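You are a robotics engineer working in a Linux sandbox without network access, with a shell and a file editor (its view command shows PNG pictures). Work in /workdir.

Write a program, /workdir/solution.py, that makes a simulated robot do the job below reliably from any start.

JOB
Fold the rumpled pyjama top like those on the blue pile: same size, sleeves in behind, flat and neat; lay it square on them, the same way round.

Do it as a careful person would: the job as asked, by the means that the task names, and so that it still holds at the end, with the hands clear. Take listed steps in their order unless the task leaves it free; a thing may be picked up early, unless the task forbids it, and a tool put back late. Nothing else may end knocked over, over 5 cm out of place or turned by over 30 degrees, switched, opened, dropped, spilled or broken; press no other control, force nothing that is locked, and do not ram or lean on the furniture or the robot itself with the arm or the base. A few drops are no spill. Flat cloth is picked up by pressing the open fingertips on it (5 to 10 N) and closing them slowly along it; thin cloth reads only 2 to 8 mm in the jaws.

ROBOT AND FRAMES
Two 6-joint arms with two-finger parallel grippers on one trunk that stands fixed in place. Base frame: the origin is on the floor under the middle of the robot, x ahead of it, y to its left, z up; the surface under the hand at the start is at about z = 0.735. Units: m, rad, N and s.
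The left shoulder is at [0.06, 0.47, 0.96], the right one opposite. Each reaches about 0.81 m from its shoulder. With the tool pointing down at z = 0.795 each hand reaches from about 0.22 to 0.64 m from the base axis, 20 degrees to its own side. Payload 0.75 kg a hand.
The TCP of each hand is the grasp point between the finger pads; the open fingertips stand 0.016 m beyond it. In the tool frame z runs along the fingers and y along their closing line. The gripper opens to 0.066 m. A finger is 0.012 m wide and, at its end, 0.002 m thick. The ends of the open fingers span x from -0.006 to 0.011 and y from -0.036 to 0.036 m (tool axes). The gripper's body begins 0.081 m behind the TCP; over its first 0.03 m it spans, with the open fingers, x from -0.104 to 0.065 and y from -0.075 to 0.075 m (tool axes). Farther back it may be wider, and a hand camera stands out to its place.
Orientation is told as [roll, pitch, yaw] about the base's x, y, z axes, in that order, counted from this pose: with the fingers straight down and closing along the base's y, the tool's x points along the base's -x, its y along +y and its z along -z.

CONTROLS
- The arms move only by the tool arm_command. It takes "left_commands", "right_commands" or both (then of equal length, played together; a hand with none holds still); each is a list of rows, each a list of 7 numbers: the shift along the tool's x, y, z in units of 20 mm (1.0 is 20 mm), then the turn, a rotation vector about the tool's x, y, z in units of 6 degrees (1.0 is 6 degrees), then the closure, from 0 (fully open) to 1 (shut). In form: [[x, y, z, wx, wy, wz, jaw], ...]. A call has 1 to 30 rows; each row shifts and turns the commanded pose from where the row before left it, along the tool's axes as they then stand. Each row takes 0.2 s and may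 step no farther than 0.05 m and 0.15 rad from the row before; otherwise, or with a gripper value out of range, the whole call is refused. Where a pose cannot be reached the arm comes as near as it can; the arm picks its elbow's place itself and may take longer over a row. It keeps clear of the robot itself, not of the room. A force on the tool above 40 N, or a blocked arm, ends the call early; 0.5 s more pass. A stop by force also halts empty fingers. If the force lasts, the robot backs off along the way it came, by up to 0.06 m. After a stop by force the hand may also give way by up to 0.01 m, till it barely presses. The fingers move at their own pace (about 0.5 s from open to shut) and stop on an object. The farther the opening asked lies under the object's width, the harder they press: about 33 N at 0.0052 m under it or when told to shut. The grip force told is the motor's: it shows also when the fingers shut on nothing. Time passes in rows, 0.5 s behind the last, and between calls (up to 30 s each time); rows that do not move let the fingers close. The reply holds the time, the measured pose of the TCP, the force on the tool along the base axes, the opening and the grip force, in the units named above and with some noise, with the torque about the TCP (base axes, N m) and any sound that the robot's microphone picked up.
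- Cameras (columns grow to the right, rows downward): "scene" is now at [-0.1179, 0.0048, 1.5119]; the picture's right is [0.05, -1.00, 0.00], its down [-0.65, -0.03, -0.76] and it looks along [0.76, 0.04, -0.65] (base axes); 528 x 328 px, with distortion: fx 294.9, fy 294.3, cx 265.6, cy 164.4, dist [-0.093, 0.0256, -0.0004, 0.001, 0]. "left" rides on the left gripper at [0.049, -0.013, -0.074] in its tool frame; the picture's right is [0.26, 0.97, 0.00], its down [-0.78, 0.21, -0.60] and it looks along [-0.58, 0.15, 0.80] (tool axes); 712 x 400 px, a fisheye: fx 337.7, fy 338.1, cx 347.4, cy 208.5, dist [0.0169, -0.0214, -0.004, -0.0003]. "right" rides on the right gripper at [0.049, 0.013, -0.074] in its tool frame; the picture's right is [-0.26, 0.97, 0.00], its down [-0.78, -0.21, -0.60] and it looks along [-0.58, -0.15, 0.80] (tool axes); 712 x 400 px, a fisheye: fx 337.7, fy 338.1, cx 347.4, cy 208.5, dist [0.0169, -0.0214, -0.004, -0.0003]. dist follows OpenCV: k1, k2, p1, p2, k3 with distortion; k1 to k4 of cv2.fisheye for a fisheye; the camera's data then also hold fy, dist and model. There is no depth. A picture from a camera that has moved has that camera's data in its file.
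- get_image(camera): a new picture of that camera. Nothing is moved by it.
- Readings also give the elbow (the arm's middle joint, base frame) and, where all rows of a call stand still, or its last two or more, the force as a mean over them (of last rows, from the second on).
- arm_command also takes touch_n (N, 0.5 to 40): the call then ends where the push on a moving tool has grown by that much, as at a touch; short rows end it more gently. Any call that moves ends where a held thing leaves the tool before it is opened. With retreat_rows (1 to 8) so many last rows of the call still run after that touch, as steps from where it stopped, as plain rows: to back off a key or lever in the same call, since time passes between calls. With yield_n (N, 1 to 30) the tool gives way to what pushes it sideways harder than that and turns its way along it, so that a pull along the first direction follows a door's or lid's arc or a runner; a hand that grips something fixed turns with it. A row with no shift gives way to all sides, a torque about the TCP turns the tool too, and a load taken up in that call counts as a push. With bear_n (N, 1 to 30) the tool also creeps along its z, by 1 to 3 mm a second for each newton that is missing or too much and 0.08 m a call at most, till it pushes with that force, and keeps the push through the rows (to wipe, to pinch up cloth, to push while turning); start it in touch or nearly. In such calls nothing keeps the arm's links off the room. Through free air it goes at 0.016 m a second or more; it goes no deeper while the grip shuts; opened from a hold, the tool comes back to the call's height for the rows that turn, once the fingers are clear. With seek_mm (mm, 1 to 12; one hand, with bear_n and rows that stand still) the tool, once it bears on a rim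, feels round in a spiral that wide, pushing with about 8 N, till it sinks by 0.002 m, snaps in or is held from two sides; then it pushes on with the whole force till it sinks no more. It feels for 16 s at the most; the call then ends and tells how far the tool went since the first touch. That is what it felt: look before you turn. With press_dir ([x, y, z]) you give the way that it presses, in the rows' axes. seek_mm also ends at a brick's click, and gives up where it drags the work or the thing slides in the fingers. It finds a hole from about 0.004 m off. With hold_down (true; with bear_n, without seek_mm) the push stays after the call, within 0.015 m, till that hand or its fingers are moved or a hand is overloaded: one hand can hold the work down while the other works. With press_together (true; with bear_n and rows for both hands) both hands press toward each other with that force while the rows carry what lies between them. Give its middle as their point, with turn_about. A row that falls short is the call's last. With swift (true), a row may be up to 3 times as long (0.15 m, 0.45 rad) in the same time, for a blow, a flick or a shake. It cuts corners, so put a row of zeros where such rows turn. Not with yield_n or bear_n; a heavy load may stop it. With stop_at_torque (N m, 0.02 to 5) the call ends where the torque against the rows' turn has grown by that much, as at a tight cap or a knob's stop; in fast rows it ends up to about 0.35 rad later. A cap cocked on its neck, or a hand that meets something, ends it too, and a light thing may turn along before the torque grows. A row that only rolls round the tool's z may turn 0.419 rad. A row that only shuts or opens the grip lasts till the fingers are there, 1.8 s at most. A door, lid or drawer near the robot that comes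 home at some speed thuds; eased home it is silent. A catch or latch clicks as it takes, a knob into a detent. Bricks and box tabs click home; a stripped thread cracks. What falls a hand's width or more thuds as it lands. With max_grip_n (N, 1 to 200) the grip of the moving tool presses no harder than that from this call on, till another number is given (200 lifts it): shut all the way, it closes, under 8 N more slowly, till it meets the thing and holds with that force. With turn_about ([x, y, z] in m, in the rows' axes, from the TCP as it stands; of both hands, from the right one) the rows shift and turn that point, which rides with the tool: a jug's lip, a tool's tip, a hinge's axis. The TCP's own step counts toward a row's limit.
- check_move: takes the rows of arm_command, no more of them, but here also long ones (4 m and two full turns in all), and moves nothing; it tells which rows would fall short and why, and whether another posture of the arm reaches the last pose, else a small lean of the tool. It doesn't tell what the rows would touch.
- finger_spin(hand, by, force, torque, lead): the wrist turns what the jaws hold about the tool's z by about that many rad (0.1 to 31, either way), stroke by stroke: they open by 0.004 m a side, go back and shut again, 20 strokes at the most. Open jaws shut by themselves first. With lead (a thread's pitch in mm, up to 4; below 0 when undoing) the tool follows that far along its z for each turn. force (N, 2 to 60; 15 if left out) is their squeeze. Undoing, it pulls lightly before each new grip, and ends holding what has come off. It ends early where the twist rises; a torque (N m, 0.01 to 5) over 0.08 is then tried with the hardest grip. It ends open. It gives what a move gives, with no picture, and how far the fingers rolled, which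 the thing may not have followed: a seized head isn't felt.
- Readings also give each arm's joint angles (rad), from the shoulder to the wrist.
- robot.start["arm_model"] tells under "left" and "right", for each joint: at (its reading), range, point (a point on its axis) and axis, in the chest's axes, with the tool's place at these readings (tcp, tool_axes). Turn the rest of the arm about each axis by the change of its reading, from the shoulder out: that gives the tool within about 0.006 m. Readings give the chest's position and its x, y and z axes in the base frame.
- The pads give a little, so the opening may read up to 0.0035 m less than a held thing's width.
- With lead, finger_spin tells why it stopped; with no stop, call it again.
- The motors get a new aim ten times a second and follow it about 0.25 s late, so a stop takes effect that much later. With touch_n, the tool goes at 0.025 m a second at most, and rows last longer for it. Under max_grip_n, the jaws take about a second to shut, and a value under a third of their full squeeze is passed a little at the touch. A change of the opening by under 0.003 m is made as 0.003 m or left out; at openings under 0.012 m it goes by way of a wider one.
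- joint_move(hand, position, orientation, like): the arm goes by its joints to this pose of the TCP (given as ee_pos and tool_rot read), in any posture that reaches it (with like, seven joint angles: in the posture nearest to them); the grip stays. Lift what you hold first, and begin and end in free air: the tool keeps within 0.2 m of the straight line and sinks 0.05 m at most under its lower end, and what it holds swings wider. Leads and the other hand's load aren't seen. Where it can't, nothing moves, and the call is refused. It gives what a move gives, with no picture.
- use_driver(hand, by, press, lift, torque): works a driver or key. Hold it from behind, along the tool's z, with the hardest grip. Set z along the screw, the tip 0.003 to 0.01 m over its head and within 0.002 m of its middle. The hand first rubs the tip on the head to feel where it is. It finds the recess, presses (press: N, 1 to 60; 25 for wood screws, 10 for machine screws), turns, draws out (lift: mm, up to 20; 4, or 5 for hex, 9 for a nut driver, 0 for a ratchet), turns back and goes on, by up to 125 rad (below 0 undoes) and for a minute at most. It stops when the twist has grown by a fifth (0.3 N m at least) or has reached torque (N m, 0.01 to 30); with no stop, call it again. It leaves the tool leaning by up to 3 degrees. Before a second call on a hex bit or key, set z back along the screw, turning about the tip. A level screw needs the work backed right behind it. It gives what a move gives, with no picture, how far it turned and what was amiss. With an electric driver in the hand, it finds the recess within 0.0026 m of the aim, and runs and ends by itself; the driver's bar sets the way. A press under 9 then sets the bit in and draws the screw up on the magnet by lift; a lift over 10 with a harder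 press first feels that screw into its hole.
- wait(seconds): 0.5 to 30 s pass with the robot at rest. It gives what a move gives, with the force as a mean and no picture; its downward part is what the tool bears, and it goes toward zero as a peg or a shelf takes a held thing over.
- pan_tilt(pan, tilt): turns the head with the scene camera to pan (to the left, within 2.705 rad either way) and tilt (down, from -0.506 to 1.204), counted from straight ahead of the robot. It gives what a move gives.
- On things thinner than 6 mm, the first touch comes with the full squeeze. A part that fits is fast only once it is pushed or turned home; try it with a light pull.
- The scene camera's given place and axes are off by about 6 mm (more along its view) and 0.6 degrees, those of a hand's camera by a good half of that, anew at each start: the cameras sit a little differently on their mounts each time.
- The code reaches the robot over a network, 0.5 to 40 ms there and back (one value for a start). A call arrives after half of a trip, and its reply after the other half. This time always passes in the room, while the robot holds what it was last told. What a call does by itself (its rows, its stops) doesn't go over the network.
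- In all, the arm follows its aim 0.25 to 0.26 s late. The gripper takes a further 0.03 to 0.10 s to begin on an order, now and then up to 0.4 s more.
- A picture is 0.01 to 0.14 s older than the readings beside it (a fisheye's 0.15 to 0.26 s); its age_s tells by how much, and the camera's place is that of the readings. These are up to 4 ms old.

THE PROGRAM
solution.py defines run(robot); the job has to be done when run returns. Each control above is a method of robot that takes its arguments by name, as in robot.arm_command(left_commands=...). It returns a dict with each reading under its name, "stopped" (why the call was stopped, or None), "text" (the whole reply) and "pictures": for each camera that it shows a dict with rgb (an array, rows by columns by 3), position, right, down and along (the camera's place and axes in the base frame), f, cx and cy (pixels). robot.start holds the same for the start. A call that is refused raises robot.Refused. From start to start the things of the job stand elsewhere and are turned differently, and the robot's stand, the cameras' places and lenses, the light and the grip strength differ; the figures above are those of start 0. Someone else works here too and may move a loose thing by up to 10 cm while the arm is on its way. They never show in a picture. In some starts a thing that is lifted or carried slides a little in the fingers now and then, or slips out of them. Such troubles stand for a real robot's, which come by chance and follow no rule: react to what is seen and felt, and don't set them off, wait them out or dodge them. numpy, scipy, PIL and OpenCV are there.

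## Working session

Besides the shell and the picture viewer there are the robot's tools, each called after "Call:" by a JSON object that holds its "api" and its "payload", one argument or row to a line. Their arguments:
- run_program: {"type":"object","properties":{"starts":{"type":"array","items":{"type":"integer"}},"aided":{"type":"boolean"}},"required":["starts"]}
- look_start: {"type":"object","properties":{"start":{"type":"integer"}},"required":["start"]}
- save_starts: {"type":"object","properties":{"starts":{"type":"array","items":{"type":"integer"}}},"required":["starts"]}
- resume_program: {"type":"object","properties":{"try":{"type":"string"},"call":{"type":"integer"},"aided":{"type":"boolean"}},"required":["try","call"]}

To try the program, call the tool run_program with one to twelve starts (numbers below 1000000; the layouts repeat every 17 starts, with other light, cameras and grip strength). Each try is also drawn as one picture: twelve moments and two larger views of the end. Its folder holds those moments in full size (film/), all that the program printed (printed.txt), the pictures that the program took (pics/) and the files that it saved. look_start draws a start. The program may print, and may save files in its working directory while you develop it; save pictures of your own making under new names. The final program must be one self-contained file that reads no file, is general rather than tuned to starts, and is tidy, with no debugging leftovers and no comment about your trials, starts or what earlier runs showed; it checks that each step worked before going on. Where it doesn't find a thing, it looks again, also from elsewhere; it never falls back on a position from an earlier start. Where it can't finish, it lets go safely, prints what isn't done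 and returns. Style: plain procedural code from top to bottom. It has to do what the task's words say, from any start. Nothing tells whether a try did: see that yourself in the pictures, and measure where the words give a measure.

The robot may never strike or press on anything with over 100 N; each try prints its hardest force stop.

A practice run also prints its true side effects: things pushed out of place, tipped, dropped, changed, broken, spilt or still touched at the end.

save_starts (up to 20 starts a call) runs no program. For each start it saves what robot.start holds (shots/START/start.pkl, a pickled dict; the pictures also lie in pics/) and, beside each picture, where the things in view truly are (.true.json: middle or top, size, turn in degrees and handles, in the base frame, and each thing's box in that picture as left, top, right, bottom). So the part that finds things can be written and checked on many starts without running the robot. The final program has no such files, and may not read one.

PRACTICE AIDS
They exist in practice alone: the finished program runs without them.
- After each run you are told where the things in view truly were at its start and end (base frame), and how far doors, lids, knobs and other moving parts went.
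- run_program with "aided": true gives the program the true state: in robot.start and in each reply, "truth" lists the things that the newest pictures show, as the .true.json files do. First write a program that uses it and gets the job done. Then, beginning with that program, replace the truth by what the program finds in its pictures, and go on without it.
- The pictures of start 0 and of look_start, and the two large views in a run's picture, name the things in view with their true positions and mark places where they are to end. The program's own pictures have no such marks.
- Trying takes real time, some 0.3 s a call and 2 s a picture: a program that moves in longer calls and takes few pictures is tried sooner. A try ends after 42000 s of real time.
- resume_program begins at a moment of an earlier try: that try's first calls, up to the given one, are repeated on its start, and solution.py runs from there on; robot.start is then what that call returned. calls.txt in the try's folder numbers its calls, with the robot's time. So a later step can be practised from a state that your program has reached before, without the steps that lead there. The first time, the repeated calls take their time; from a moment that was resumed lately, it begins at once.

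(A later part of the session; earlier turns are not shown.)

View /workdir/pics/a.png

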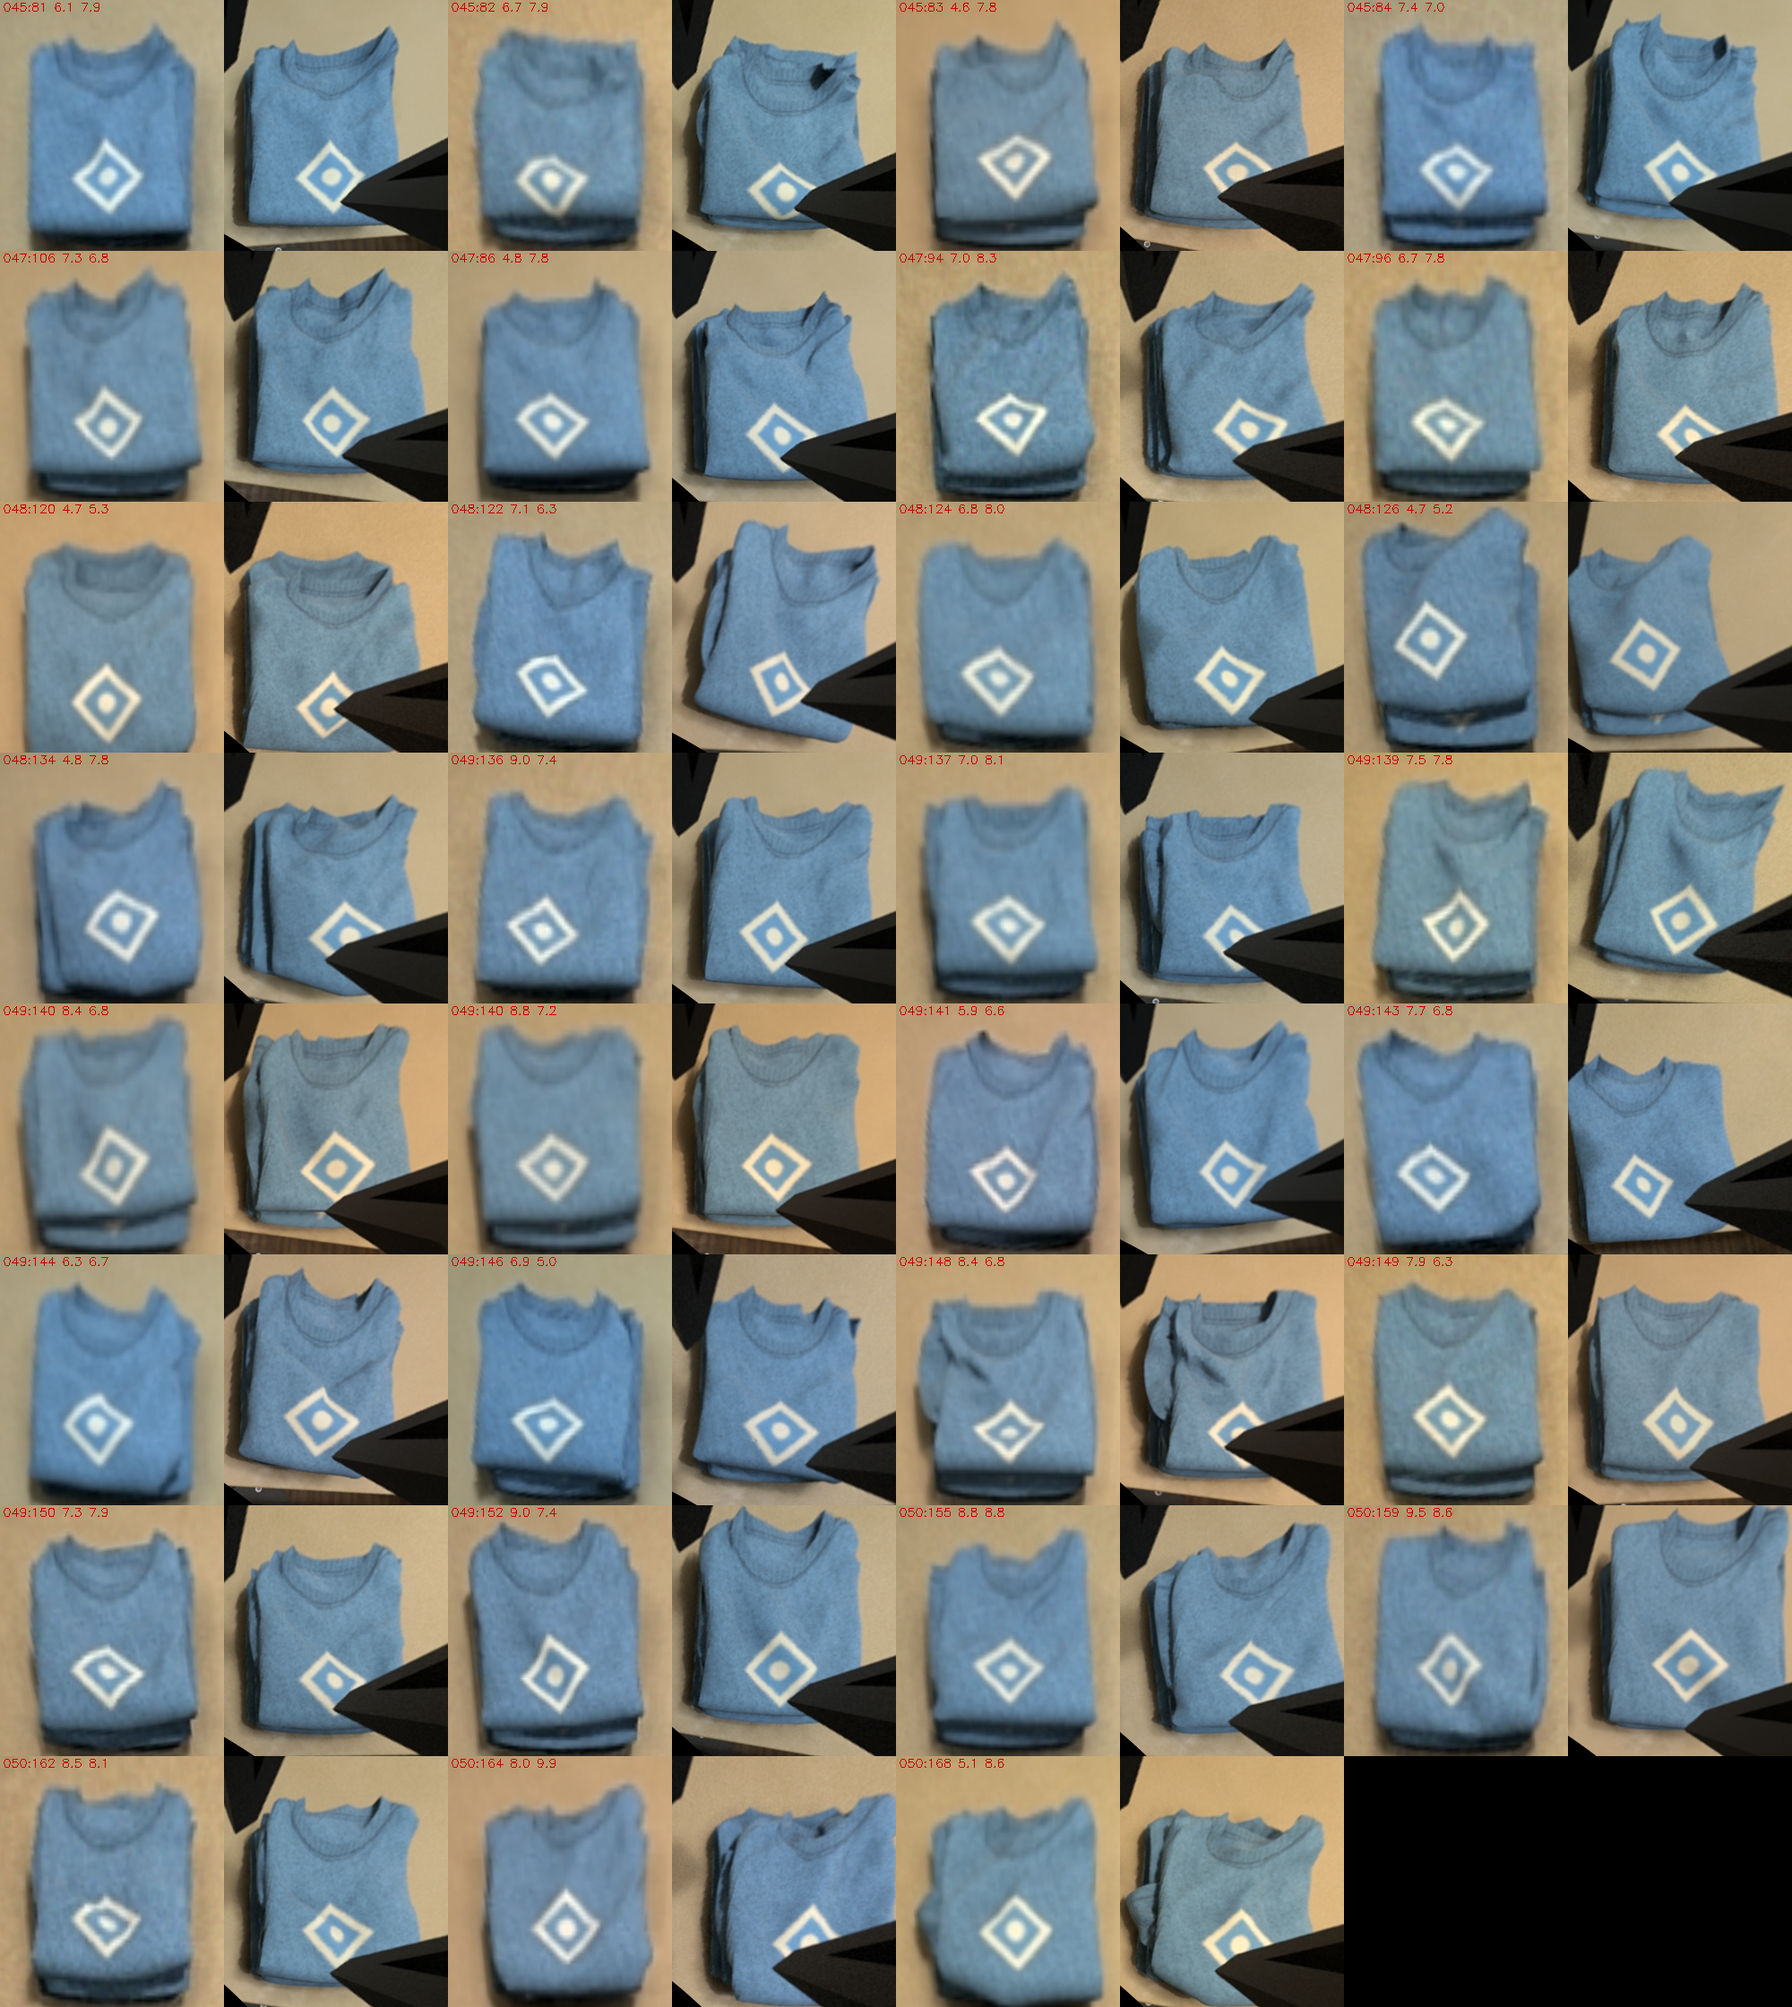

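```bash
cd /workdir/dev; ls; ls old/v18; for f in p1_core p2_table p2_zfit p3_air p4_pinch p5_fold p6_pile p8_begin; do diff old/v18/$f.py $f.py > /tmp/d_$f.txt; echo "== $f $(wc -l < /tmp/d_$f.txt)"; cat /tmp/d_$f.txt; done
```

```text
air.py
air2.py
all.py
base0.py
base1.py
build.sh
e.sh
ev.sh
fake.py
final.py
fits.py
fr.py
fr2.py
fr3.py
fv.py
grid.py
hang.py
hh.py
hl.py
hm.py
hooks.py
hp.py
hv.py
lg.sh
look.py
lv.py
ly.py
mont.py
nk.py
offs.py
old
p1_core.py
p2_table.py
p2_zfit.py
p3_air.py
p4_pinch.py
p5_fold.py
p6_pile.py
p8_begin.py
pk.py
plot.py
pw.py
raw.py
res.py
rl.sh
seq.py
sim1.py
sim2.py
sim3.py
sim4.py
sim5.py
sim6.py
sim7.py
sm.sh
sp.py
st.py
sub.py
sv.py
sw.py
sw2.py
sz.py
te.py
tr.py
tst.py
tt.sh
tv.py
two.py
undef.py
x10.py
x11.py
x12.py
x13.py
x14.py
x15.py
x16.py
x17.py
x4.py
x5.py
x6.py
x7.py
x8.py
x9.py
xc.py
xr.py
xt.py
xv.py
zoom.py
p1_core.py
p2_table.py
p2_zfit.py
p3_air.py
p4_pinch.py
p5_fold.py
p6_pile.py
p8_begin.py
== p1_core 0
== p2_table 0
== p2_zfit 0
== p3_air 0
== p4_pinch 0
== p5_fold 8
5c5
< HEM_SHORT = 0.041       # of the nape, where the hem is first laid
---
> HEM_SHORT = 0.059       # of the nape, where the hem is first laid
205c205
<     lack = 2 * way_out(packet, nape, end) - way_out(mask, fit["nape"], end) - 0.018
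---
>     lack = 2 * way_out(packet, nape, end) - way_out(mask, fit["nape"], end) - 0.036
== p6_pile 32
8c8
< SCOOP_DEPTH = 0.069     # so much of the open end is gathered, to catch the hem too
---
> SCOOP_DEPTH = 0.089     # so much of the open end is gathered, to catch the hem too
147a148
>             spot[0] = max(spot[0], CHEST_FRONT)
151c152
<     angle, arc = pile["angle"], [(-0.015 - hanging, hanging), (-0.125, 0.135), (-0.025, 0.055)]
---
>     angle, arc = pile["angle"], [(-0.015 - hanging, hanging), (-0.115, 0.125), (-0.025, 0.055)]
164c165
<         askew = over[1, 4:].mean() - over[3, :3].mean()
---
>         aside = np.array([over[1, 1:3].mean() - over[3, 4:6].mean(), over[1, 4:].mean() - over[3, :3].mean()])
167,168c168,169
<         note('over', round(askew, 3), round(ahead, 3), str(np.round(over * 1000).astype(int).tolist()))
<         if abs(askew) < 0.01 and abs(ahead) < 0.013:
---
>         note('over', aside, round(ahead, 3), str(np.round(over * 1000).astype(int).tolist()))
>         if np.abs(aside).max() < 0.01 and abs(ahead) < 0.013:
170,172c171,173
<         pivot = pivot - np.clip(ahead, -0.035, 0.035) * direction(angle)
<         angle += np.clip(askew / 0.2, -0.15, 0.15)
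<     wipe_off({"left": direction(angle + 0.1), "right": direction(angle - 0.3)}, 0.08)
---
>         pivot = pivot - np.clip(ahead, -0.035, 0.035) * direction(angle) - np.clip(aside[0], -0.02, 0.02) * direction(angle + np.pi / 2)
>         angle += np.clip((aside[1] - aside[0]) / 0.2, -0.15, 0.15)
>     wipe_off({"left": direction(angle + 0.1), "right": direction(angle - 0.25)}, 0.095)
186c187
<         follow(pose(0.02, 0.5 * aside, 0.09), pose(0.02, 0.5 * aside, 0.03), rest=1)
---
>         follow(pose(0.005, 0.5 * aside, 0.09), pose(0.005, 0.5 * aside, 0.03), rest=1)
== p8_begin 8
66c66
<         if packet["fill"] < 0.88 or (np.abs(packet["size"] - [0.227, 0.18]) > [0.022, 0.02]).any():
---
>         if packet["fill"] < 0.88 or (np.abs(packet["size"] - [0.236, 0.18]) > [0.022, 0.02]).any():
69c69
<         beside = {"centre": np.array([state["edge"] + 0.18, -0.135]), "angle": np.pi + 0.05}
---
>         beside = {"centre": np.array([state["edge"] + 0.17, -0.135]), "angle": np.pi + 0.05}
```

```bash
cd /workdir/dev; cat p6_pile.py; cat p8_begin.py
```

```text
# ---------------------------------------------------------------- onto the pile

LANE_WIDTH = 0.53       # the room for spreading and folding
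PRINT_BACK = 0.05       # from the middle of a folded top to its print
PRESS_DEPTH = 0.07      # so far the aim of a pressing hand may sink below what it touches
SCOOP_DEPTH = 0.089     # so much of the open end is gathered, to catch the hem too
BULGE = 0.04            # how high the print lies on a fresh fold


def find_packet(mask, near_angle):
    """The rectangle around the folded top: its middle, its heading, its size and how well the top fills it."""
    cloth = MAP_XY[mask]
    boxes = []
    for angle in near_angle + np.radians(np.arange(-40, 41)):
        ends = np.percentile(np.stack(box_coordinates(0.0, angle, cloth)), [1, 99], axis=1)
        size = (ends[1] - ends[0]) / 0.98
        middle = ends.mean(axis=0) @ np.stack([direction(angle), direction(angle + np.pi / 2)])
        boxes.append({"centre": middle, "angle": angle, "size": size, "fill": len(cloth) * CELL ** 2 / size.prod()})
    return max(boxes, key=lambda box: box["fill"])


def print_centre(pic, box, z):
    """The middle of the pale print on a folded top that lies at height z; None if it doesn't show."""
    near = box["centre"] - PRINT_BACK * direction(box["angle"])
    grid = np.stack(np.meshgrid(*[np.arange(-100, 101) * 0.001] * 2, indexing="ij"), axis=-1)
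    points = np.dstack([near + grid, np.full(grid.shape[:2], z)])
    blue, light = sample(pic, blueness(pic), points), sample(pic, hues(pic)[2], points)
    if (blue > 0.7).mean() < 0.2:
        return None
    pale = (blue < 0.6) & (light > 1.15 * np.median(light[blue > 0.7]))
    labels, _ = ndimage.label(pale)
    pale &= ~np.isin(labels, np.hstack([labels[0], labels[-1], labels[:, 0], labels[:, -1]]))
    if pale.sum() < 700:
        return None
    corners = cv2.minAreaRect(np.argwhere(largest(ndimage.binary_closing(pale, iterations=4))).astype(np.float32))
    return near + (np.array(corners[0]) - 100) * 0.001


def still_there(box, z):
    """Whether a folded top still lies where it was seen, as far as the arm leaves it in view."""
    pic = picture("scene")
    along, across = box_coordinates(box["centre"], box["angle"])
    rim = (np.abs(beyond_folded_top(along, across) + 0.027) < 0.007) & (np.hypot(along + PRINT_BACK, across) > 0.065)
    rim &= sample(pic, lit_pixels(pic), map_points(z)) > 0.9
    bare = sample(pic, blueness(pic), map_points(z))[rim] < 0.25
    note('bare', bare.sum(), len(bare))
    return bare.sum() <= 0.12 * len(bare)


def out_of_place(box, goal, distance, angle):
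    return np.linalg.norm(box["centre"] - goal["centre"]) > distance or abs(wrap(box["angle"] - goal["angle"])) > angle


def slide(hand, box, top, goal):
    """Press the open fingertips on the middle of a flat thing and move it over the table.

    Returns roughly where it got to, or None if it no longer lay where it was seen."""
    spot, turn = box["centre"], wrap(goal["angle"] - box["angle"])
    way = goal["centre"] - spot + 0.016 * unit(goal["centre"] - spot)       # the hand and the thing lag behind
    turn += 0.1 * np.tanh(turn / 0.1)
    yaw = (arm_heading(hand, spot) + arm_heading(hand, spot + way) - turn) / 2

    def pose(share, height):
        point, angles = tip_pose(hand, spot + share * way, top - TABLE_Z - PRESS_DEPTH, yaw + share * turn, (0.0, 0.0))
        return point + (PRESS_DEPTH + height) * UP, angles, 0.0
    follow({hand: pose(0.0, 0.1)}, {hand: pose(0.0, 0.012)})
    reached = None
    if still_there(box, top):
        count = int(max(np.linalg.norm(way) / 0.02, abs(turn) / 0.09)) + 1
        shares = np.append(np.zeros(5), np.linspace(0, 1, min(count + 1, 25)))
        play({hand: [pose(share, 0.012) for share in shares]}, bear_n=14.0)
        share = np.clip((measured(hand)[0][:2] - spot) @ way / (way @ way), 0, 1)
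        reached = {"centre": spot + share * way, "angle": box["angle"] + share * turn}
    rise([hand], 0.11)
    return reached


def slide_pile(goal):
    reached = slide("left", state["pile"], pile_top(), goal)
    if reached:
        state["home"] = state["home"] or state["pile"]
        state["pile"] = reached


def make_room():
    """Slide the pile to where it stood, or so much farther to the left as the spread top needs."""
    for _ in range(3):
        if survey(0.02) is None:
            return
        home = state["home"] or state["pile"]
        lack = LANE_WIDTH - (right_end(home) - state["lane"][0])
        goal = dict(home, centre=home["centre"] + [0.0, max(lack, 0.0)])
        if not out_of_place(state["pile"], goal, 0.05, 0.4):
            return
        slide_pile(goal)


def return_pile():
    """Slide the pile back to where it stood; True if it is seen there."""
    for _ in range(4):
        park()
        seen = locate_pile(table_picture())
        if not state["home"] or not out_of_place(state["pile"], state["home"], 0.03, 0.3):
            state["home"] = None
            return seen
        slide_pile(state["home"])
    park()
    return False


def lift_packet(view, packet):
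    """Scoop up both corners of the folded top's open end and lift it clear; the grips, or None."""
    end, grips = packet["angle"], {}
    for hand in HANDS:
        aside = end - SIDE[hand] * np.pi / 2
        inner = packet["centre"] + (packet["size"][0] / 2 - SCOOP_DEPTH) * direction(end)
        inner += min(way_out(view["mask"], inner, aside) - SIDE_INSET, 0.063) * direction(aside)
        grip = plan_edge_grip(hand, inner, end, FULL_OPENING, 0.3, SIDE[hand] * np.pi / 2, dip=0.2)
        grips[hand] = grip and dict(grip, scoop=0.25, inward=-0.008 * direction(aside) - 0.01 * direction(end))
    if not pinch(grips, view, BOTH_HALVES, BOTH_HALVES):
        return None
    note_view(HANDS)
    way_back = [{hand: state["aim"][hand] for hand in HANDS}]
    for way, height in ((0.015, 0.07), (0.06, packet["size"][0])):
        way_back.insert(0, {hand: grip_pose(hand, grip, height, -way * direction(end)) for hand, grip in grips.items()})
        follow(way_back[0], step=0.035)
        if not all(holding(hand, BOTH_HALVES - 0.0005) for hand in HANDS) or height < 0.1 and not still_there(state["pile"], PILE_TOP):
            follow(*way_back[1:], step=0.03)
            wipe_off({hand: direction(end) for hand in HANDS}, 0.066)
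            return None
    return grips


def lay_on_pile(packet, grips):
    """Lower the hanging packet's fold onto the pile's and draw the rest over it, front up; again if it lies amiss."""
    pile, hanging = state["pile"], packet["size"][0] - SCOOP_DEPTH
    pivot = pile["centre"] + (PILE_SIZE[0] / 2 - SCOOP_DEPTH) * direction(pile["angle"])

    def over_pile(angle, way, height):
        poses = {}
        for hand, grip in grips.items():
            along, across = box_coordinates(packet["centre"], packet["angle"], grip["inner"])
            share = (along + packet["size"][0] / 2) / hanging
            spot = (pivot + grip["offset"] + (share * (way + hanging) - hanging) * direction(angle)
                    + (0.003 * SIDE[hand] - across) * direction(angle + np.pi / 2))
            spot[0] = max(spot[0], CHEST_FRONT)
            poses[hand] = tip_pose(hand, spot, PILE_TOP - TABLE_Z + share * height, grip["yaw"] + wrap(angle - packet["angle"] - np.pi),
                                   0.03 * direction(arm_heading(hand, spot)) + APART * direction(angle - SIDE[hand] * np.pi / 2))
        return poses
    angle, arc = pile["angle"], [(-0.015 - hanging, hanging), (-0.115, 0.125), (-0.025, 0.055)]
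    for attempt in range(3):
        follow(*[over_pile(angle, *step) for step in arc[::-1] if attempt],
               over_pile(angle, -0.01 - hanging, hanging + 0.05), step=0.03, rest=2)
        if not all(holding(hand) for hand in HANDS):
            put_down()
            return False
        settle(HANDS)
        note_view()
        follow(*[over_pile(angle, *step) for step in arc], over_pile(angle, -0.002, 0.024), step=0.025)
        settle(HANDS)
        pic = picture("scene")
        over = np.maximum(outline_of(pic, pile, PILE_TOP + 0.02) - state["bare"], 0)
        aside = np.array([over[1, 1:3].mean() - over[3, 4:6].mean(), over[1, 4:].mean() - over[3, :3].mean()])
        spot = print_centre(pic, pile, PILE_TOP + BULGE)
        ahead = 0.0 if spot is None else (spot - state["print"]) @ direction(angle)
        note('over', aside, round(ahead, 3), str(np.round(over * 1000).astype(int).tolist()))
        if np.abs(aside).max() < 0.01 and abs(ahead) < 0.013:
            break
        pivot = pivot - np.clip(ahead, -0.035, 0.035) * direction(angle) - np.clip(aside[0], -0.02, 0.02) * direction(angle + np.pi / 2)
        angle += np.clip((aside[1] - aside[0]) / 0.2, -0.15, 0.15)
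    wipe_off({"left": direction(angle + 0.1), "right": direction(angle - 0.25)}, 0.095)
    return True


def smooth_out():
    """Stroke lightly over the collar of the top on the pile, in case it has stayed up."""
    pile = state["pile"]
    along = direction(pile["angle"])

    def pose(way, aside, height):
        spot = pile["centre"] + way * along + aside * direction(pile["angle"] + np.pi / 2)
        return {"left": (*tip_pose("left", spot, PILE_TOP - TABLE_Z + height, pile["angle"], 0.15 * along), 0.0)}
    park(["right"])
    for aside in (0.02, -0.02):
        follow(pose(0.005, 0.5 * aside, 0.09), pose(0.005, 0.5 * aside, 0.03), rest=1)
        settle(["left"])
        follow(pose(0.125, aside, 0.018), step=0.016)
        rise(["left"], 0.07)


def lies_square():
    """Whether the top on the pile shows its print over the pile's own, and nothing of it sticks out."""
    park()
    pic, pile = table_picture(), state["pile"]
    spot = print_centre(pic, pile, PILE_TOP + BULGE)
    over = outline_of(pic, pile, pile_top()) - state["bare"]
    stray = cloth_map(pic, pile_top())[0] & ~pile_shadow(pic, pile, pile_top(), 0.018)
    stray = ndimage.binary_opening(stray, np.ones((3, 3))).sum() * CELL ** 2
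    note('square', spot is not None and np.array(box_coordinates(state["print"], pile["angle"], spot)), stray, str(np.round(over * 1000).astype(int).tolist()))
    inspect()
    if spot is None or (np.abs(box_coordinates(state["print"], pile["angle"], spot)) > 0.023).any():
        return False
    return stray < 0.0003 and over[0].max() < 0.036 and over[1:].max() < 0.022 and (over[1] + over[3, ::-1]).max() < 0.028


def take_off_pile():
    """Lift a badly laid top off the pile and put it down beside it."""
    hand = "right" if state["pile"]["centre"][1] < 0.2 else "left"
    for height in (0.007, 0.001):
        if grab(hand, state["pile"]["centre"], PILE_TOP + height):
            follow({hand: (at(place(hand), 1.25), tilted(1.0))})
            put_down()
            state["stacked"] = False
            return True
    return False


# ---------------------------------------------------------------- the job

ATTEMPTS = 20
PATIENCE = 1500.0       # seconds after which no new attempt is begun


def begin(robot):
    state.clear()
    state.update(robot=robot, reading=robot.start, cast={}, aim={}, jaw={hand: 0.0 for hand in HANDS},
                 ways={hand: np.zeros(2) for hand in HANDS}, mount=np.zeros(6), sightings=[], pile=None, home=None,
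                 drawn_out=False, stacked=False)
    for hand in HANDS:
        aim_as_measured(hand)
    for camera, pic in robot.start["pictures"].items():
        learn_table_colour(dict(pic, camera=camera))


def is_neat_strip(view, fit):
    widths = widths_along(view["mask"], fit, (0.05, 0.13, 0.21, 0.3, 0.39))
    note('widths', widths, np.array(beside_collar(view["mask"], fit)))
    return (fit["score"] > 0.66 and widths[:3].min() > 0.153 and widths.max() > 0.162 and widths.min() > 0.142 and widths.max() < 0.2
            and np.ptp(beside_collar(view["mask"], fit)) < 0.038)


def lies_flat(view, fit):
    note('beside', np.array(beside_collar(view["mask"], fit)), collar_middle(view["mask"], fit))
    return (fit["score"] > 0.72 and fit["scale"][1] > 0.955 and 0.072 < beside_collar(view["mask"], fit)[0] < 0.098
            and all(share > (0.3 if name == "sleeve" else 0.55) for (name, _), share in fit["shows"].items()))


def fold():
    """Turn the spread top till it lies face down with one side folded in, fold in the other side and then the hem.

    Returns the heading of its collar, or None."""
    steps = []
    for _ in range(7):
        view = survey()
        if view is None:
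            break
        fit = fit_top(view["mask"], (NEAR, FAR) if fold_side in steps else (NEAR,), COLLAR_RIGHT)
        tell(fit)
        if fold_side in steps:
            step = is_neat_strip(view, fit) and fold_hem_over
        elif lies_flat(view, fit) and turn_over in steps and not face_up(view, fit):
            step = fold_side
        else:
            step = len(steps) < 4 and fit["score"] > 0.5 and fit["shows"]["shoulder", FAR] > 0.5 and turn_over
        if not step:
            break
        if step(view, fit):
            steps.append(step)
        if fold_hem_over in steps:
            return fit["angle"]
    return None


def stack(angle):
    """Bring the folded top and the pile side by side, where both hands reach them, and lay the one on the other."""
    for _ in range(8):
        view = survey(0.014)
        if view is None:
            return False
        packet = find_packet(view["mask"], angle)
        if packet["fill"] < 0.88 or (np.abs(packet["size"] - [0.236, 0.18]) > [0.022, 0.02]).any():
            return False
        angle = packet["angle"]
        beside = {"centre": np.array([state["edge"] + 0.17, -0.135]), "angle": np.pi + 0.05}
        close = {"centre": np.array([max(state["edge"] + 0.128, CHEST_FRONT + 0.14), 0.11]), "angle": 0.0}
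        if out_of_place(packet, beside, 0.035, 0.25):
            angle = (slide("right", packet, TABLE_Z + 0.01, beside) or packet)["angle"]
        elif out_of_place(state["pile"], close, 0.035, 0.25):
            slide_pile(close)
        else:
            state["print"] = print_centre(view["pic"], state["pile"], PILE_TOP)
            state["bare"] = outline_of(view["pic"], state["pile"], PILE_TOP)
            grips = state["print"] is not None and lift_packet(view, packet)
            if grips:
                state["stacked"] = lay_on_pile(packet, grips)
                if state["stacked"]:
                    true_state('wiped')
                    smooth_out()
                return state["stacked"]
    return False


def fold_and_stack():
    """One go at the whole job, from wherever the top lies; True if it is then seen lying square on the pile."""
    if state["stacked"] and not take_off_pile():
        return False
    make_room()
    angle = fold() if spread() else None
    return angle is not None and stack(angle) and lies_square()


def carefully(step):
    """Run a step; if a move is refused or can't be worked out, lay down what the hands hold."""
    for action in (step, put_down):
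        try:
            return action()
        except (state["robot"].Refused, ValueError, IndexError) as error:
            print("A step was broken off:", error)
            for hand in HANDS:
                aim_as_measured(hand)
    return None


def run(robot):
    begin(robot)
    for _ in range(ATTEMPTS):
        done = carefully(fold_and_stack)
        if done or state["reading"]["t"] > PATIENCE:
            break
    true_state('laid')
    back = carefully(return_pile)
    true_state('end')
    if not done:
        print("Not done: the top does not lie neatly folded on the pile.")
    if not back:
        print("Not done: the pile is not seen back in its place.")
```

```bash
cd /workdir/dev; cat p1_core.py; cat build.sh xt.py xv.py final.py
```

```text
"""Spread a rumpled pyjama top, fold it like those on the pile and lay it on them."""
import cv2
import numpy as np
from scipy import ndimage, optimize
from scipy.spatial.transform import Rotation

HANDS = ("left", "right")
SIDE = {"left": 1.0, "right": -1.0}
OTHER = {"left": "right", "right": "left"}
SHOULDER = {"left": np.array([0.06, 0.47, 0.96]), "right": np.array([0.06, -0.47, 0.96])}
TOOL_DOWN = np.diag([-1.0, 1.0, -1.0])
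UP = np.array([0.0, 0.0, 1.0])
FINGERTIP = np.array([0.0025, 0.0, 0.016])      # between the ends of the fingers, in the tool's axes
TOOL_LENGTH = 0.2       # wrist to TCP
ARM_LENGTH = 0.606      # shoulder to wrist
LEAST_BEND = 0.244      # half of what the elbow is kept bent
LEAST_RISE = 0.2        # of the upper arm
TCP_REACH = 0.765
MOST_ROLL = 2.88        # of the last joint
CHEST_FRONT = 0.25      # the hands have to stay ahead of this
FULL_OPENING = 0.066
TABLE_Z = 0.735

CELL = 0.002            # the map of the table: rows run along x, columns along y
MAP_X = np.arange(0.16, 0.92, CELL)
MAP_Y = np.arange(-0.50, 0.66, CELL)
MAP_XY = np.stack(np.meshgrid(MAP_X, MAP_Y, indexing="ij"), axis=-1)

state = {}


# ---------------------------------------------------------------- geometry

def unit(v):
    return np.asarray(v, float) / (np.linalg.norm(v) + 1e-12)


def heading(v):
    return np.arctan2(v[1], v[0])


def direction(angle):
    return np.array([np.cos(angle), np.sin(angle)])


def wrap(angle):
    return (angle + np.pi) % (2 * np.pi) - np.pi


def at(xy, z):
    return np.array([xy[0], xy[1], z])


def arm_heading(hand, point):
    return heading(np.asarray(point)[:2] - SHOULDER[hand][:2])


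def tool_axes(hand, point, angles):
    """The tool's axes from its outward tilt, sideways lean and twist, all counted from the arm's own plane."""
    tilt, lean, twist = angles
    turn = Rotation.from_euler("z", arm_heading(hand, point)) * Rotation.from_euler("YXZ", [-tilt, lean, twist])
    return turn.as_matrix() @ TOOL_DOWN


def tool_angles(hand, point, axes):
    turn = Rotation.from_euler("z", -arm_heading(hand, point)) * Rotation.from_matrix(axes @ TOOL_DOWN)
    return turn.as_euler("YXZ") * [-1, 1, 1]


def posture(hand, point, tilt, lean):
    """How much farther out the wrist could go, and how far it bends down from the forearm."""
    offset = point - SHOULDER[hand]
    out = np.hypot(np.hypot(offset[0], offset[1]) - TOOL_LENGTH * np.sin(tilt) * np.cos(lean), TOOL_LENGTH * np.sin(lean))
    rise = offset[2] + TOOL_LENGTH * np.cos(tilt) * np.cos(lean)
    stretch, slope = np.hypot(out, rise), np.arctan2(rise, out)
    forearm = slope - np.arccos(np.minimum(stretch / ARM_LENGTH, 1.0))
    return ARM_LENGTH * np.cos(np.maximum(LEAST_BEND, LEAST_RISE - slope)) - stretch, forearm + np.pi / 2 - tilt


def possible_tilts(hand, point, lean):
    """The tilts at which neither the elbow nor the wrist is nearly straight."""
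    tilts = np.arange(-0.9, 2.3, 0.002)
    spare, bend = posture(hand, point, tilts, lean)
    return tilts[(spare >= 0) & (np.hypot(bend, lean) >= 0.25) & (bend >= 0) & (bend <= 2.1)]


def within_reach(hand, point, angles):
    """The nearest pose that the arm takes with ease and without winding up its wrist."""
    offset = point - SHOULDER[hand]
    for reach in np.arange(TCP_REACH, 0.7, -0.002):
        point = SHOULDER[hand] + offset * min(1.0, reach / np.linalg.norm(offset))
        if len(possible_tilts(hand, point, 0.0)):
            break
    for lean in np.linspace(angles[1], 0.0, 41):
        tilts = possible_tilts(hand, point, lean)
        if len(tilts):
            break
    tilt = np.clip(angles[0], tilts[0], tilts[-1]) if len(tilts) else angles[0]
    bend = posture(hand, point, tilt, lean)[1]
    wound = np.arctan2(np.sin(lean) * np.cos(bend), np.sin(bend)) + lean / 2
    return point, np.array([tilt, lean, np.clip(angles[2], -MOST_ROLL - wound, MOST_ROLL - wound)])


def tilted(tilt):
    return np.array([tilt, 0.0, 0.0])


def leaning(hand, point, yaw, lean):
    """The angles of a tool that is turned by yaw and whose fingers then lean along a level vector, by its length."""
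    turn = Rotation.from_rotvec([lean[1], -lean[0], 0.0]) * Rotation.from_euler("z", yaw)
    return tool_angles(hand, point, turn.as_matrix() @ TOOL_DOWN)


# ---------------------------------------------------------------- motion

def measured(hand):
    reading = state["reading"]
    turn = Rotation.from_euler("xyz", reading[hand + "_tool_rot"]).as_matrix()
    return np.array(reading[hand + "_ee_pos"]), turn @ TOOL_DOWN


def aim_as_measured(hand):
    point, axes = measured(hand)
    state["aim"][hand] = (point, tool_angles(hand, point, axes))


def place(hand):
    return state["aim"][hand][0]


def angles_of(hand):
    return state["aim"][hand][1]


def holding(hand, thickness=0.0006):
    return state["jaw"][hand] == 1.0 and thickness < state["reading"][hand + "_width"] < 0.025


def closure(opening):
    return 1.0 - opening / FULL_OPENING


def arm_angles(hand, point, angles):
    """How steeply the upper arm rises, and how much more steeply the forearm does."""
    wrist = point - TOOL_LENGTH * tool_axes(hand, point, angles)[:, 2] - SHOULDER[hand]
    half_bend = np.arccos(min(np.linalg.norm(wrist) / ARM_LENGTH, 1.0))
    return np.array([np.arctan2(wrist[2], np.hypot(wrist[0], wrist[1])) + half_bend, -2 * half_bend])


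def with_lead(hand, point, angles):
    """The pose to command for this one: the shoulder and the elbow sag, and lag by their friction the way they turn."""
    axes, (upper, bend), ways = tool_axes(hand, point, angles), arm_angles(hand, point, angles), state["ways"][hand]
    ahead = at(direction(arm_heading(hand, point - TOOL_LENGTH * axes[:, 2])), 0.0)
    out = ARM_LENGTH / 2 * (np.cos(upper) + np.cos(upper + bend))
    elbow = SHOULDER[hand] + ARM_LENGTH / 2 * (np.cos(upper) * ahead + np.sin(upper) * UP)
    for joint, lead in ((elbow, 0.007 + 0.01 * ways[1]), (SHOULDER[hand], 0.058 * out - 0.007 + (0.012 + 0.022 * out) * ways[0])):
        turn = Rotation.from_rotvec(lead * np.cross(ahead, UP)).as_matrix()
        point, axes = joint + turn @ (point - joint), turn @ axes
    return point, axes


def rows_for(paths, pressing):
    """The rows that take the hands through their paths; a step that the lead makes too long is split."""
    rows = {hand: [] for hand in paths}
    for waypoints in zip(*paths.values()):
        steps = {}
        for hand, (point, angles, jaw) in zip(paths, waypoints):
            start, axes = with_lead(hand, *state["aim"][hand])
            if not pressing:
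                turning = arm_angles(hand, point, angles) - arm_angles(hand, *state["aim"][hand])
                state["ways"][hand] = np.clip(state["ways"][hand] + turning / 0.003, -1, 1)
            state["aim"][hand], state["jaw"][hand] = (point, angles), jaw
            end, end_axes = with_lead(hand, point, angles)
            steps[hand] = axes.T @ (end - start), Rotation.from_matrix(axes.T @ end_axes).as_rotvec()
        parts = 1 + int(max(max(np.linalg.norm(shift) / 0.0499, np.linalg.norm(turn) / 0.149) for shift, turn in steps.values()))
        for hand, (shift, turn) in steps.items():
            for part in range(parts):
                row = np.hstack([Rotation.from_rotvec(-turn * part / parts).apply(shift) / 0.02, turn / np.radians(6)]) / parts
                rows[hand].append(row.tolist() + [float(state["jaw"][hand])])
    return rows


def play(paths, **options):
    """Run through the (point, angles, closure) of the hands' paths, a row for each; True if all were run."""
    rows = rows_for(paths, "bear_n" in options)
    for first in range(0, max(map(len, rows.values())), 30):
        commands = {hand + "_commands": rows[hand][first:first + 30] for hand in paths}
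        reply = state["reading"] = state["robot"].arm_command(**commands, **options)
        if reply["stopped"] or "out of reach" in reply["text"]:
            for hand in paths:
                aim_as_measured(hand)
                state["ways"][hand] = np.full(2, -0.8)      # no lead: the commanded pose is now the measured one
            return False
    if "bear_n" in options:
        for hand in paths:
            state["aim"][hand] = (at(place(hand), measured(hand)[0][2]), angles_of(hand))
    return True


def follow(*legs, step=0.047, rest=0, **options):
    """Move through waypoints; each leg maps a hand to (point, angles) or (point, angles, closure)."""
    hands = [hand for hand in HANDS if any(hand in leg for leg in legs)]
    last = {hand: np.hstack([*state["aim"][hand], state["jaw"][hand]]) for hand in hands}
    paths = {hand: [] for hand in hands}
    for leg in legs:
        fine, effort = {}, np.zeros(60)
        for hand in hands:
            goal = last[hand].copy()
            if hand in leg:
                goal[:4 + len(leg[hand])] = np.hstack(leg[hand])
            fine[hand] = np.linspace(last[hand], goal, 61)
            for row in fine[hand][1:]:
                row[:3], row[3:6] = within_reach(hand, row[:3], row[3:6])
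            turns = Rotation.from_matrix([tool_axes(hand, row[:3], row[3:6]) for row in fine[hand]])
            effort = np.max([effort, np.linalg.norm(np.diff(fine[hand][:, :3], axis=0), axis=1) / step,
                             (turns[:-1].inv() * turns[1:]).magnitude() / 0.135], axis=0)
            last[hand] = fine[hand][-1]
        effort = np.append(0.0, np.cumsum(effort + 1e-6))
        for mark in np.linspace(0, effort[-1], int(np.ceil(effort[-1])) + 1)[1:]:
            for hand in hands:
                row = np.array([np.interp(mark, effort, column) for column in fine[hand].T])
                paths[hand].append((row[:3], row[3:6], float(np.clip(row[6], 0, 1))))
    return play({hand: path + path[-1:] * rest for hand, path in paths.items()}, **options)


def take_bearings(hands):
    """Count the next moves from where the hands have really come to rest."""
    for hand in hands:
        state["aim"][hand] = (measured(hand)[0], angles_of(hand))


def settle(hands):
    """Move on by what the hands still lack of their aims."""
    goals = {hand: state["aim"][hand] for hand in hands}
    take_bearings(hands)
    if max(np.linalg.norm(place(hand) - goals[hand][0]) for hand in hands) > 0.004:
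        follow(goals)


def rise(hands, height):
    """Go up; a stop on the way is only the joints' friction, so go on after it."""
    goals = {hand: (place(hand) + height * UP, angles_of(hand)) for hand in hands}
    if not follow(goals):
        follow(goals)


def set_jaws(hands, *closures, **options):
    """One row for each closure, with the hands standing still."""
    return play({hand: [(*state["aim"][hand], jaw) for jaw in closures] for hand in hands}, **options)


def parked(hand):
    return np.array([0.24, SIDE[hand] * 0.50, 1.03]), tilted(0.3), 0.0


def park(hands=HANDS):
    for _ in range(3):
        if all(np.linalg.norm(place(hand) - parked(hand)[0]) < 0.04 for hand in hands):
            return
        follow({hand: parked(hand) for hand in hands}, rest=1)
        for hand in hands:
            aim_as_measured(hand)


def turn_head(pan, tilt):
    if state.get("head") != (pan, tilt):
        state["reading"] = state["robot"].pan_tilt(pan=pan, tilt=tilt)
        state["head"] = (pan, tilt)


# ---------------------------------------------------------------- pictures

def picture(camera):
    pic = dict(state["robot"].get_image(camera=camera)["pictures"][camera])
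    pic["camera"] = camera
    if camera == "scene":
        pic["given"] = dict(pic)
        pic = remounted(pic, state["mount"])
    return pic


def remounted(pic, error):
    """The picture with its camera turned and shifted on its mount."""
    axes = camera_axes(pic["given"])
    right, down, along = Rotation.from_rotvec(error[:3]).as_matrix() @ axes
    return dict(pic, right=right, down=down, along=along, position=pic["given"]["position"] + error[3:] @ axes)


def add_sighting(pic, seen, found):
    """Correct the scene camera's mount with a point that it saw at one place and a hand found at another."""
    state["sightings"].append((pic, project(pic, seen), found))

    def misfit(error):
        pixels = [(project(remounted(view, error), point) - pixel) / 1.5 for view, pixel, point in state["sightings"]]
        return np.hstack([*pixels, error[:3] / 0.012, error[3:] / 0.007])
    state["mount"] = optimize.least_squares(misfit, state["mount"], loss="soft_l1", x_scale=0.01).x


def camera_axes(pic):
    return np.stack([pic["right"], pic["down"], pic["along"]])


def project(pic, points):
    """Pixels (column, row) of points in the base frame."""
    local = (np.asarray(points, float) - pic["position"]) @ camera_axes(pic).T
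    x, y, z = local[..., 0], local[..., 1], local[..., 2]
    k = pic["dist"]
    if pic["model"] == "fisheye":
        radius = np.hypot(x, y) + 1e-9
        angle = np.minimum(np.arctan2(radius, z), 1.4)
        scale = angle * (1 + k[0] * angle ** 2 + k[1] * angle ** 4 + k[2] * angle ** 6 + k[3] * angle ** 8) / radius
        u, v = x * scale, y * scale
    else:
        x, y = x / np.maximum(z, 1e-3), y / np.maximum(z, 1e-3)
        r2 = np.minimum(x * x + y * y, 2.0)
        scale = 1 + k[0] * r2 + k[1] * r2 ** 2 + k[4] * r2 ** 3
        u = x * scale + 2 * k[2] * x * y + k[3] * (r2 + 2 * x * x)
        v = y * scale + k[2] * (r2 + 2 * y * y) + 2 * k[3] * x * y
    return np.stack([pic["f"] * u + pic["cx"], pic["fy"] * v + pic["cy"]], axis=-1)


def sample(pic, image, points, outside=0.0):
    """The image's values at the pixels of an array of points."""
    pixels = project(pic, points).astype(np.float32)
    shape = pixels.shape[:-1]
    pixels = pixels.reshape(shape[0], -1, 2)
    values = cv2.remap(image.astype(np.float32), pixels[..., 0], pixels[..., 1], cv2.INTER_LINEAR,
                       borderValue=outside)
    return values.reshape(shape + image.shape[2:])


def map_points(z):
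    return np.dstack([MAP_XY, np.full(MAP_XY.shape[:2], z)])


def hues(pic):
    """Blue against red and against green, as logarithms, and the brightness."""
    rgb = cv2.GaussianBlur(pic["rgb"].astype(np.float32), (0, 0), 0.7 if pic["camera"] == "scene" else 1.3) + 4
    return np.log(rgb[..., 2] / rgb[..., 0]), np.log(rgb[..., 2] / rgb[..., 1]), rgb.mean(axis=2)


def learn_table_colour(pic):
    """Each camera has its own colour cast; the bare table serves as its grey card."""
    values = sample(pic, np.dstack(hues(pic)), map_points(TABLE_Z)[80:280:3, 130:500:3]).reshape(-1, 3)
    values = values[values[:, 2] > 0.6 * np.percentile(values[:, 2], 90)]
    warm = values[values[:, 0] < np.percentile(values[:, 0], 20) + 0.12]
    state["cast"][pic["camera"]] = np.median(warm[:, :2], axis=0)


def blueness(pic):
    """About 0 on the table, the wall and the mat, 0.5 on the cloth's outline and 1 on the cloth."""
    red, green, _ = hues(pic)
    cast = state["cast"][pic["camera"]]
    return np.minimum((red - cast[0]) / 0.92, (green - cast[1] - 0.05) / 0.43)


def lit_pixels(pic):
    """All but the robot's own black parts and deep shade."""
    light = hues(pic)[2]
    return ndimage.binary_erosion(light > 0.28 * np.percentile(light, 90), iterations=1 if pic["camera"] == "scene" else 4)


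def cloth_pixels(pic):
    blue = blueness(pic)
    sure = ndimage.binary_opening(blue > 0.68, np.ones((2, 2)))
    shaded = ndimage.binary_opening(blue > 0.46, np.ones((3, 3)))
    return ndimage.binary_dilation(sure, iterations=25, mask=shaded)


def largest(mask):
    labels, count = ndimage.label(mask)
    return labels == 1 + np.argmax(np.bincount(labels.ravel())[1:]) if count else mask
#!/bin/bash
cd /workdir/dev; cat p[0-8]_*.py "$@" hooks.py > ../solution.py; python3 -m py_compile ../solution.py


TRACE = ['pick_heap', 'lowest_from_hand', 'find_lowest', 'take_lowest', 'shake_out', 'lay_out', 'draw_over', 'spread', 'lift_packet', 'find_again', 'pinch', 'find_packet', 'turn_over', 'fold_side', 'fold_hem_over', 'lay_on_pile', 'slide', 'return_pile']
def note_view(hands=()):
    picture('scene')
    for h in hands: picture(h)
def tell(fit):
    note('fit', f"{fit['score']:.2f}", fit['nape'], round(np.degrees(fit['angle'])), fit['scale'], ' '.join(f'{k[0][:3]}{k[1]}:{v:.1f}' for k, v in sorted(fit['shows'].items())), 'lane', np.array(state['lane']), 'mount', state['mount'])
import os as _os
def ticket(variants):
    for k in range(100):
        try:
            _os.mkdir(f'/tmp/tickets/{k}'); break
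        except FileExistsError: pass
        except Exception as e:
            print('ticket', e); k = 0; break
    print('variant', k, variants[k % len(variants)])
    return variants[k % len(variants)]
def inspect():
    c = state['pile']['centre']
    p = at(c - 0.13 * direction(arm_heading('left', c)), 0.99)
    follow({'left': (p, tilted(0.0), 0.0)}, rest=1); picture('left')
    park()
def true_state(label):
    state.pop('truth', None); turn_head(0.1, 0.85)
    picture('scene')
    if 'truth' not in state: return
    T = state['truth']; p = max(state['true_pile'], key=lambda p: p['centre'][2])
    a = np.radians(p['yaw'] + 90); A = np.array([[np.cos(a), np.sin(a)], [-np.sin(a), np.cos(a)]])
    f = lambda q: np.round(np.append(A @ (np.array(q[:2]) - p['centre'][:2]), q[2] - 0.777) * 1000).astype(int).tolist()
    note('TRUE', label, 'centre', f(T['centre']), 'top', round((T['top_z'] - 0.777) * 1000), 'corners', sorted(f(c) for c in T['corners']), 'neck', f(T['neck']), 'hem', f(T['own_corners'][0]), f(T['own_corners'][1]), T['lies_open'])
def side_view(c=None):
    c = state['pile']['centre'] if c is None else c
    p = np.array([c[0] - 0.075, c[1] - 0.19, 0.805])
    follow({'right': (p + 0.12 * UP, tilted(0.9), 0.0)}, {'right': (p, tilted(0.9), 0.0)}, rest=1); picture('right')
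    rise(['right'], 0.12)
PATIENCE = 200
# builds the final file: the parts without the development lines
import glob, re, ast, sys
src = ''.join(open(f).read() for f in sorted(glob.glob('/workdir/dev/p[0-8]_*.py')))
lines = [l for l in src.split('\n') if not re.match(r'\s*(note|note_view|tell|inspect|true_state)\(', l)]
out = '\n'.join(lines)
ast.parse(out)
open(sys.argv[1] if len(sys.argv) > 1 else '/workdir/solution.py', 'w').write(out)
print(len(lines), 'lines; longest', max(map(len, lines)), '; over 130:', sum(len(l) > 130 for l in lines), '; over 120:', sum(len(l) > 120 for l in lines))
```

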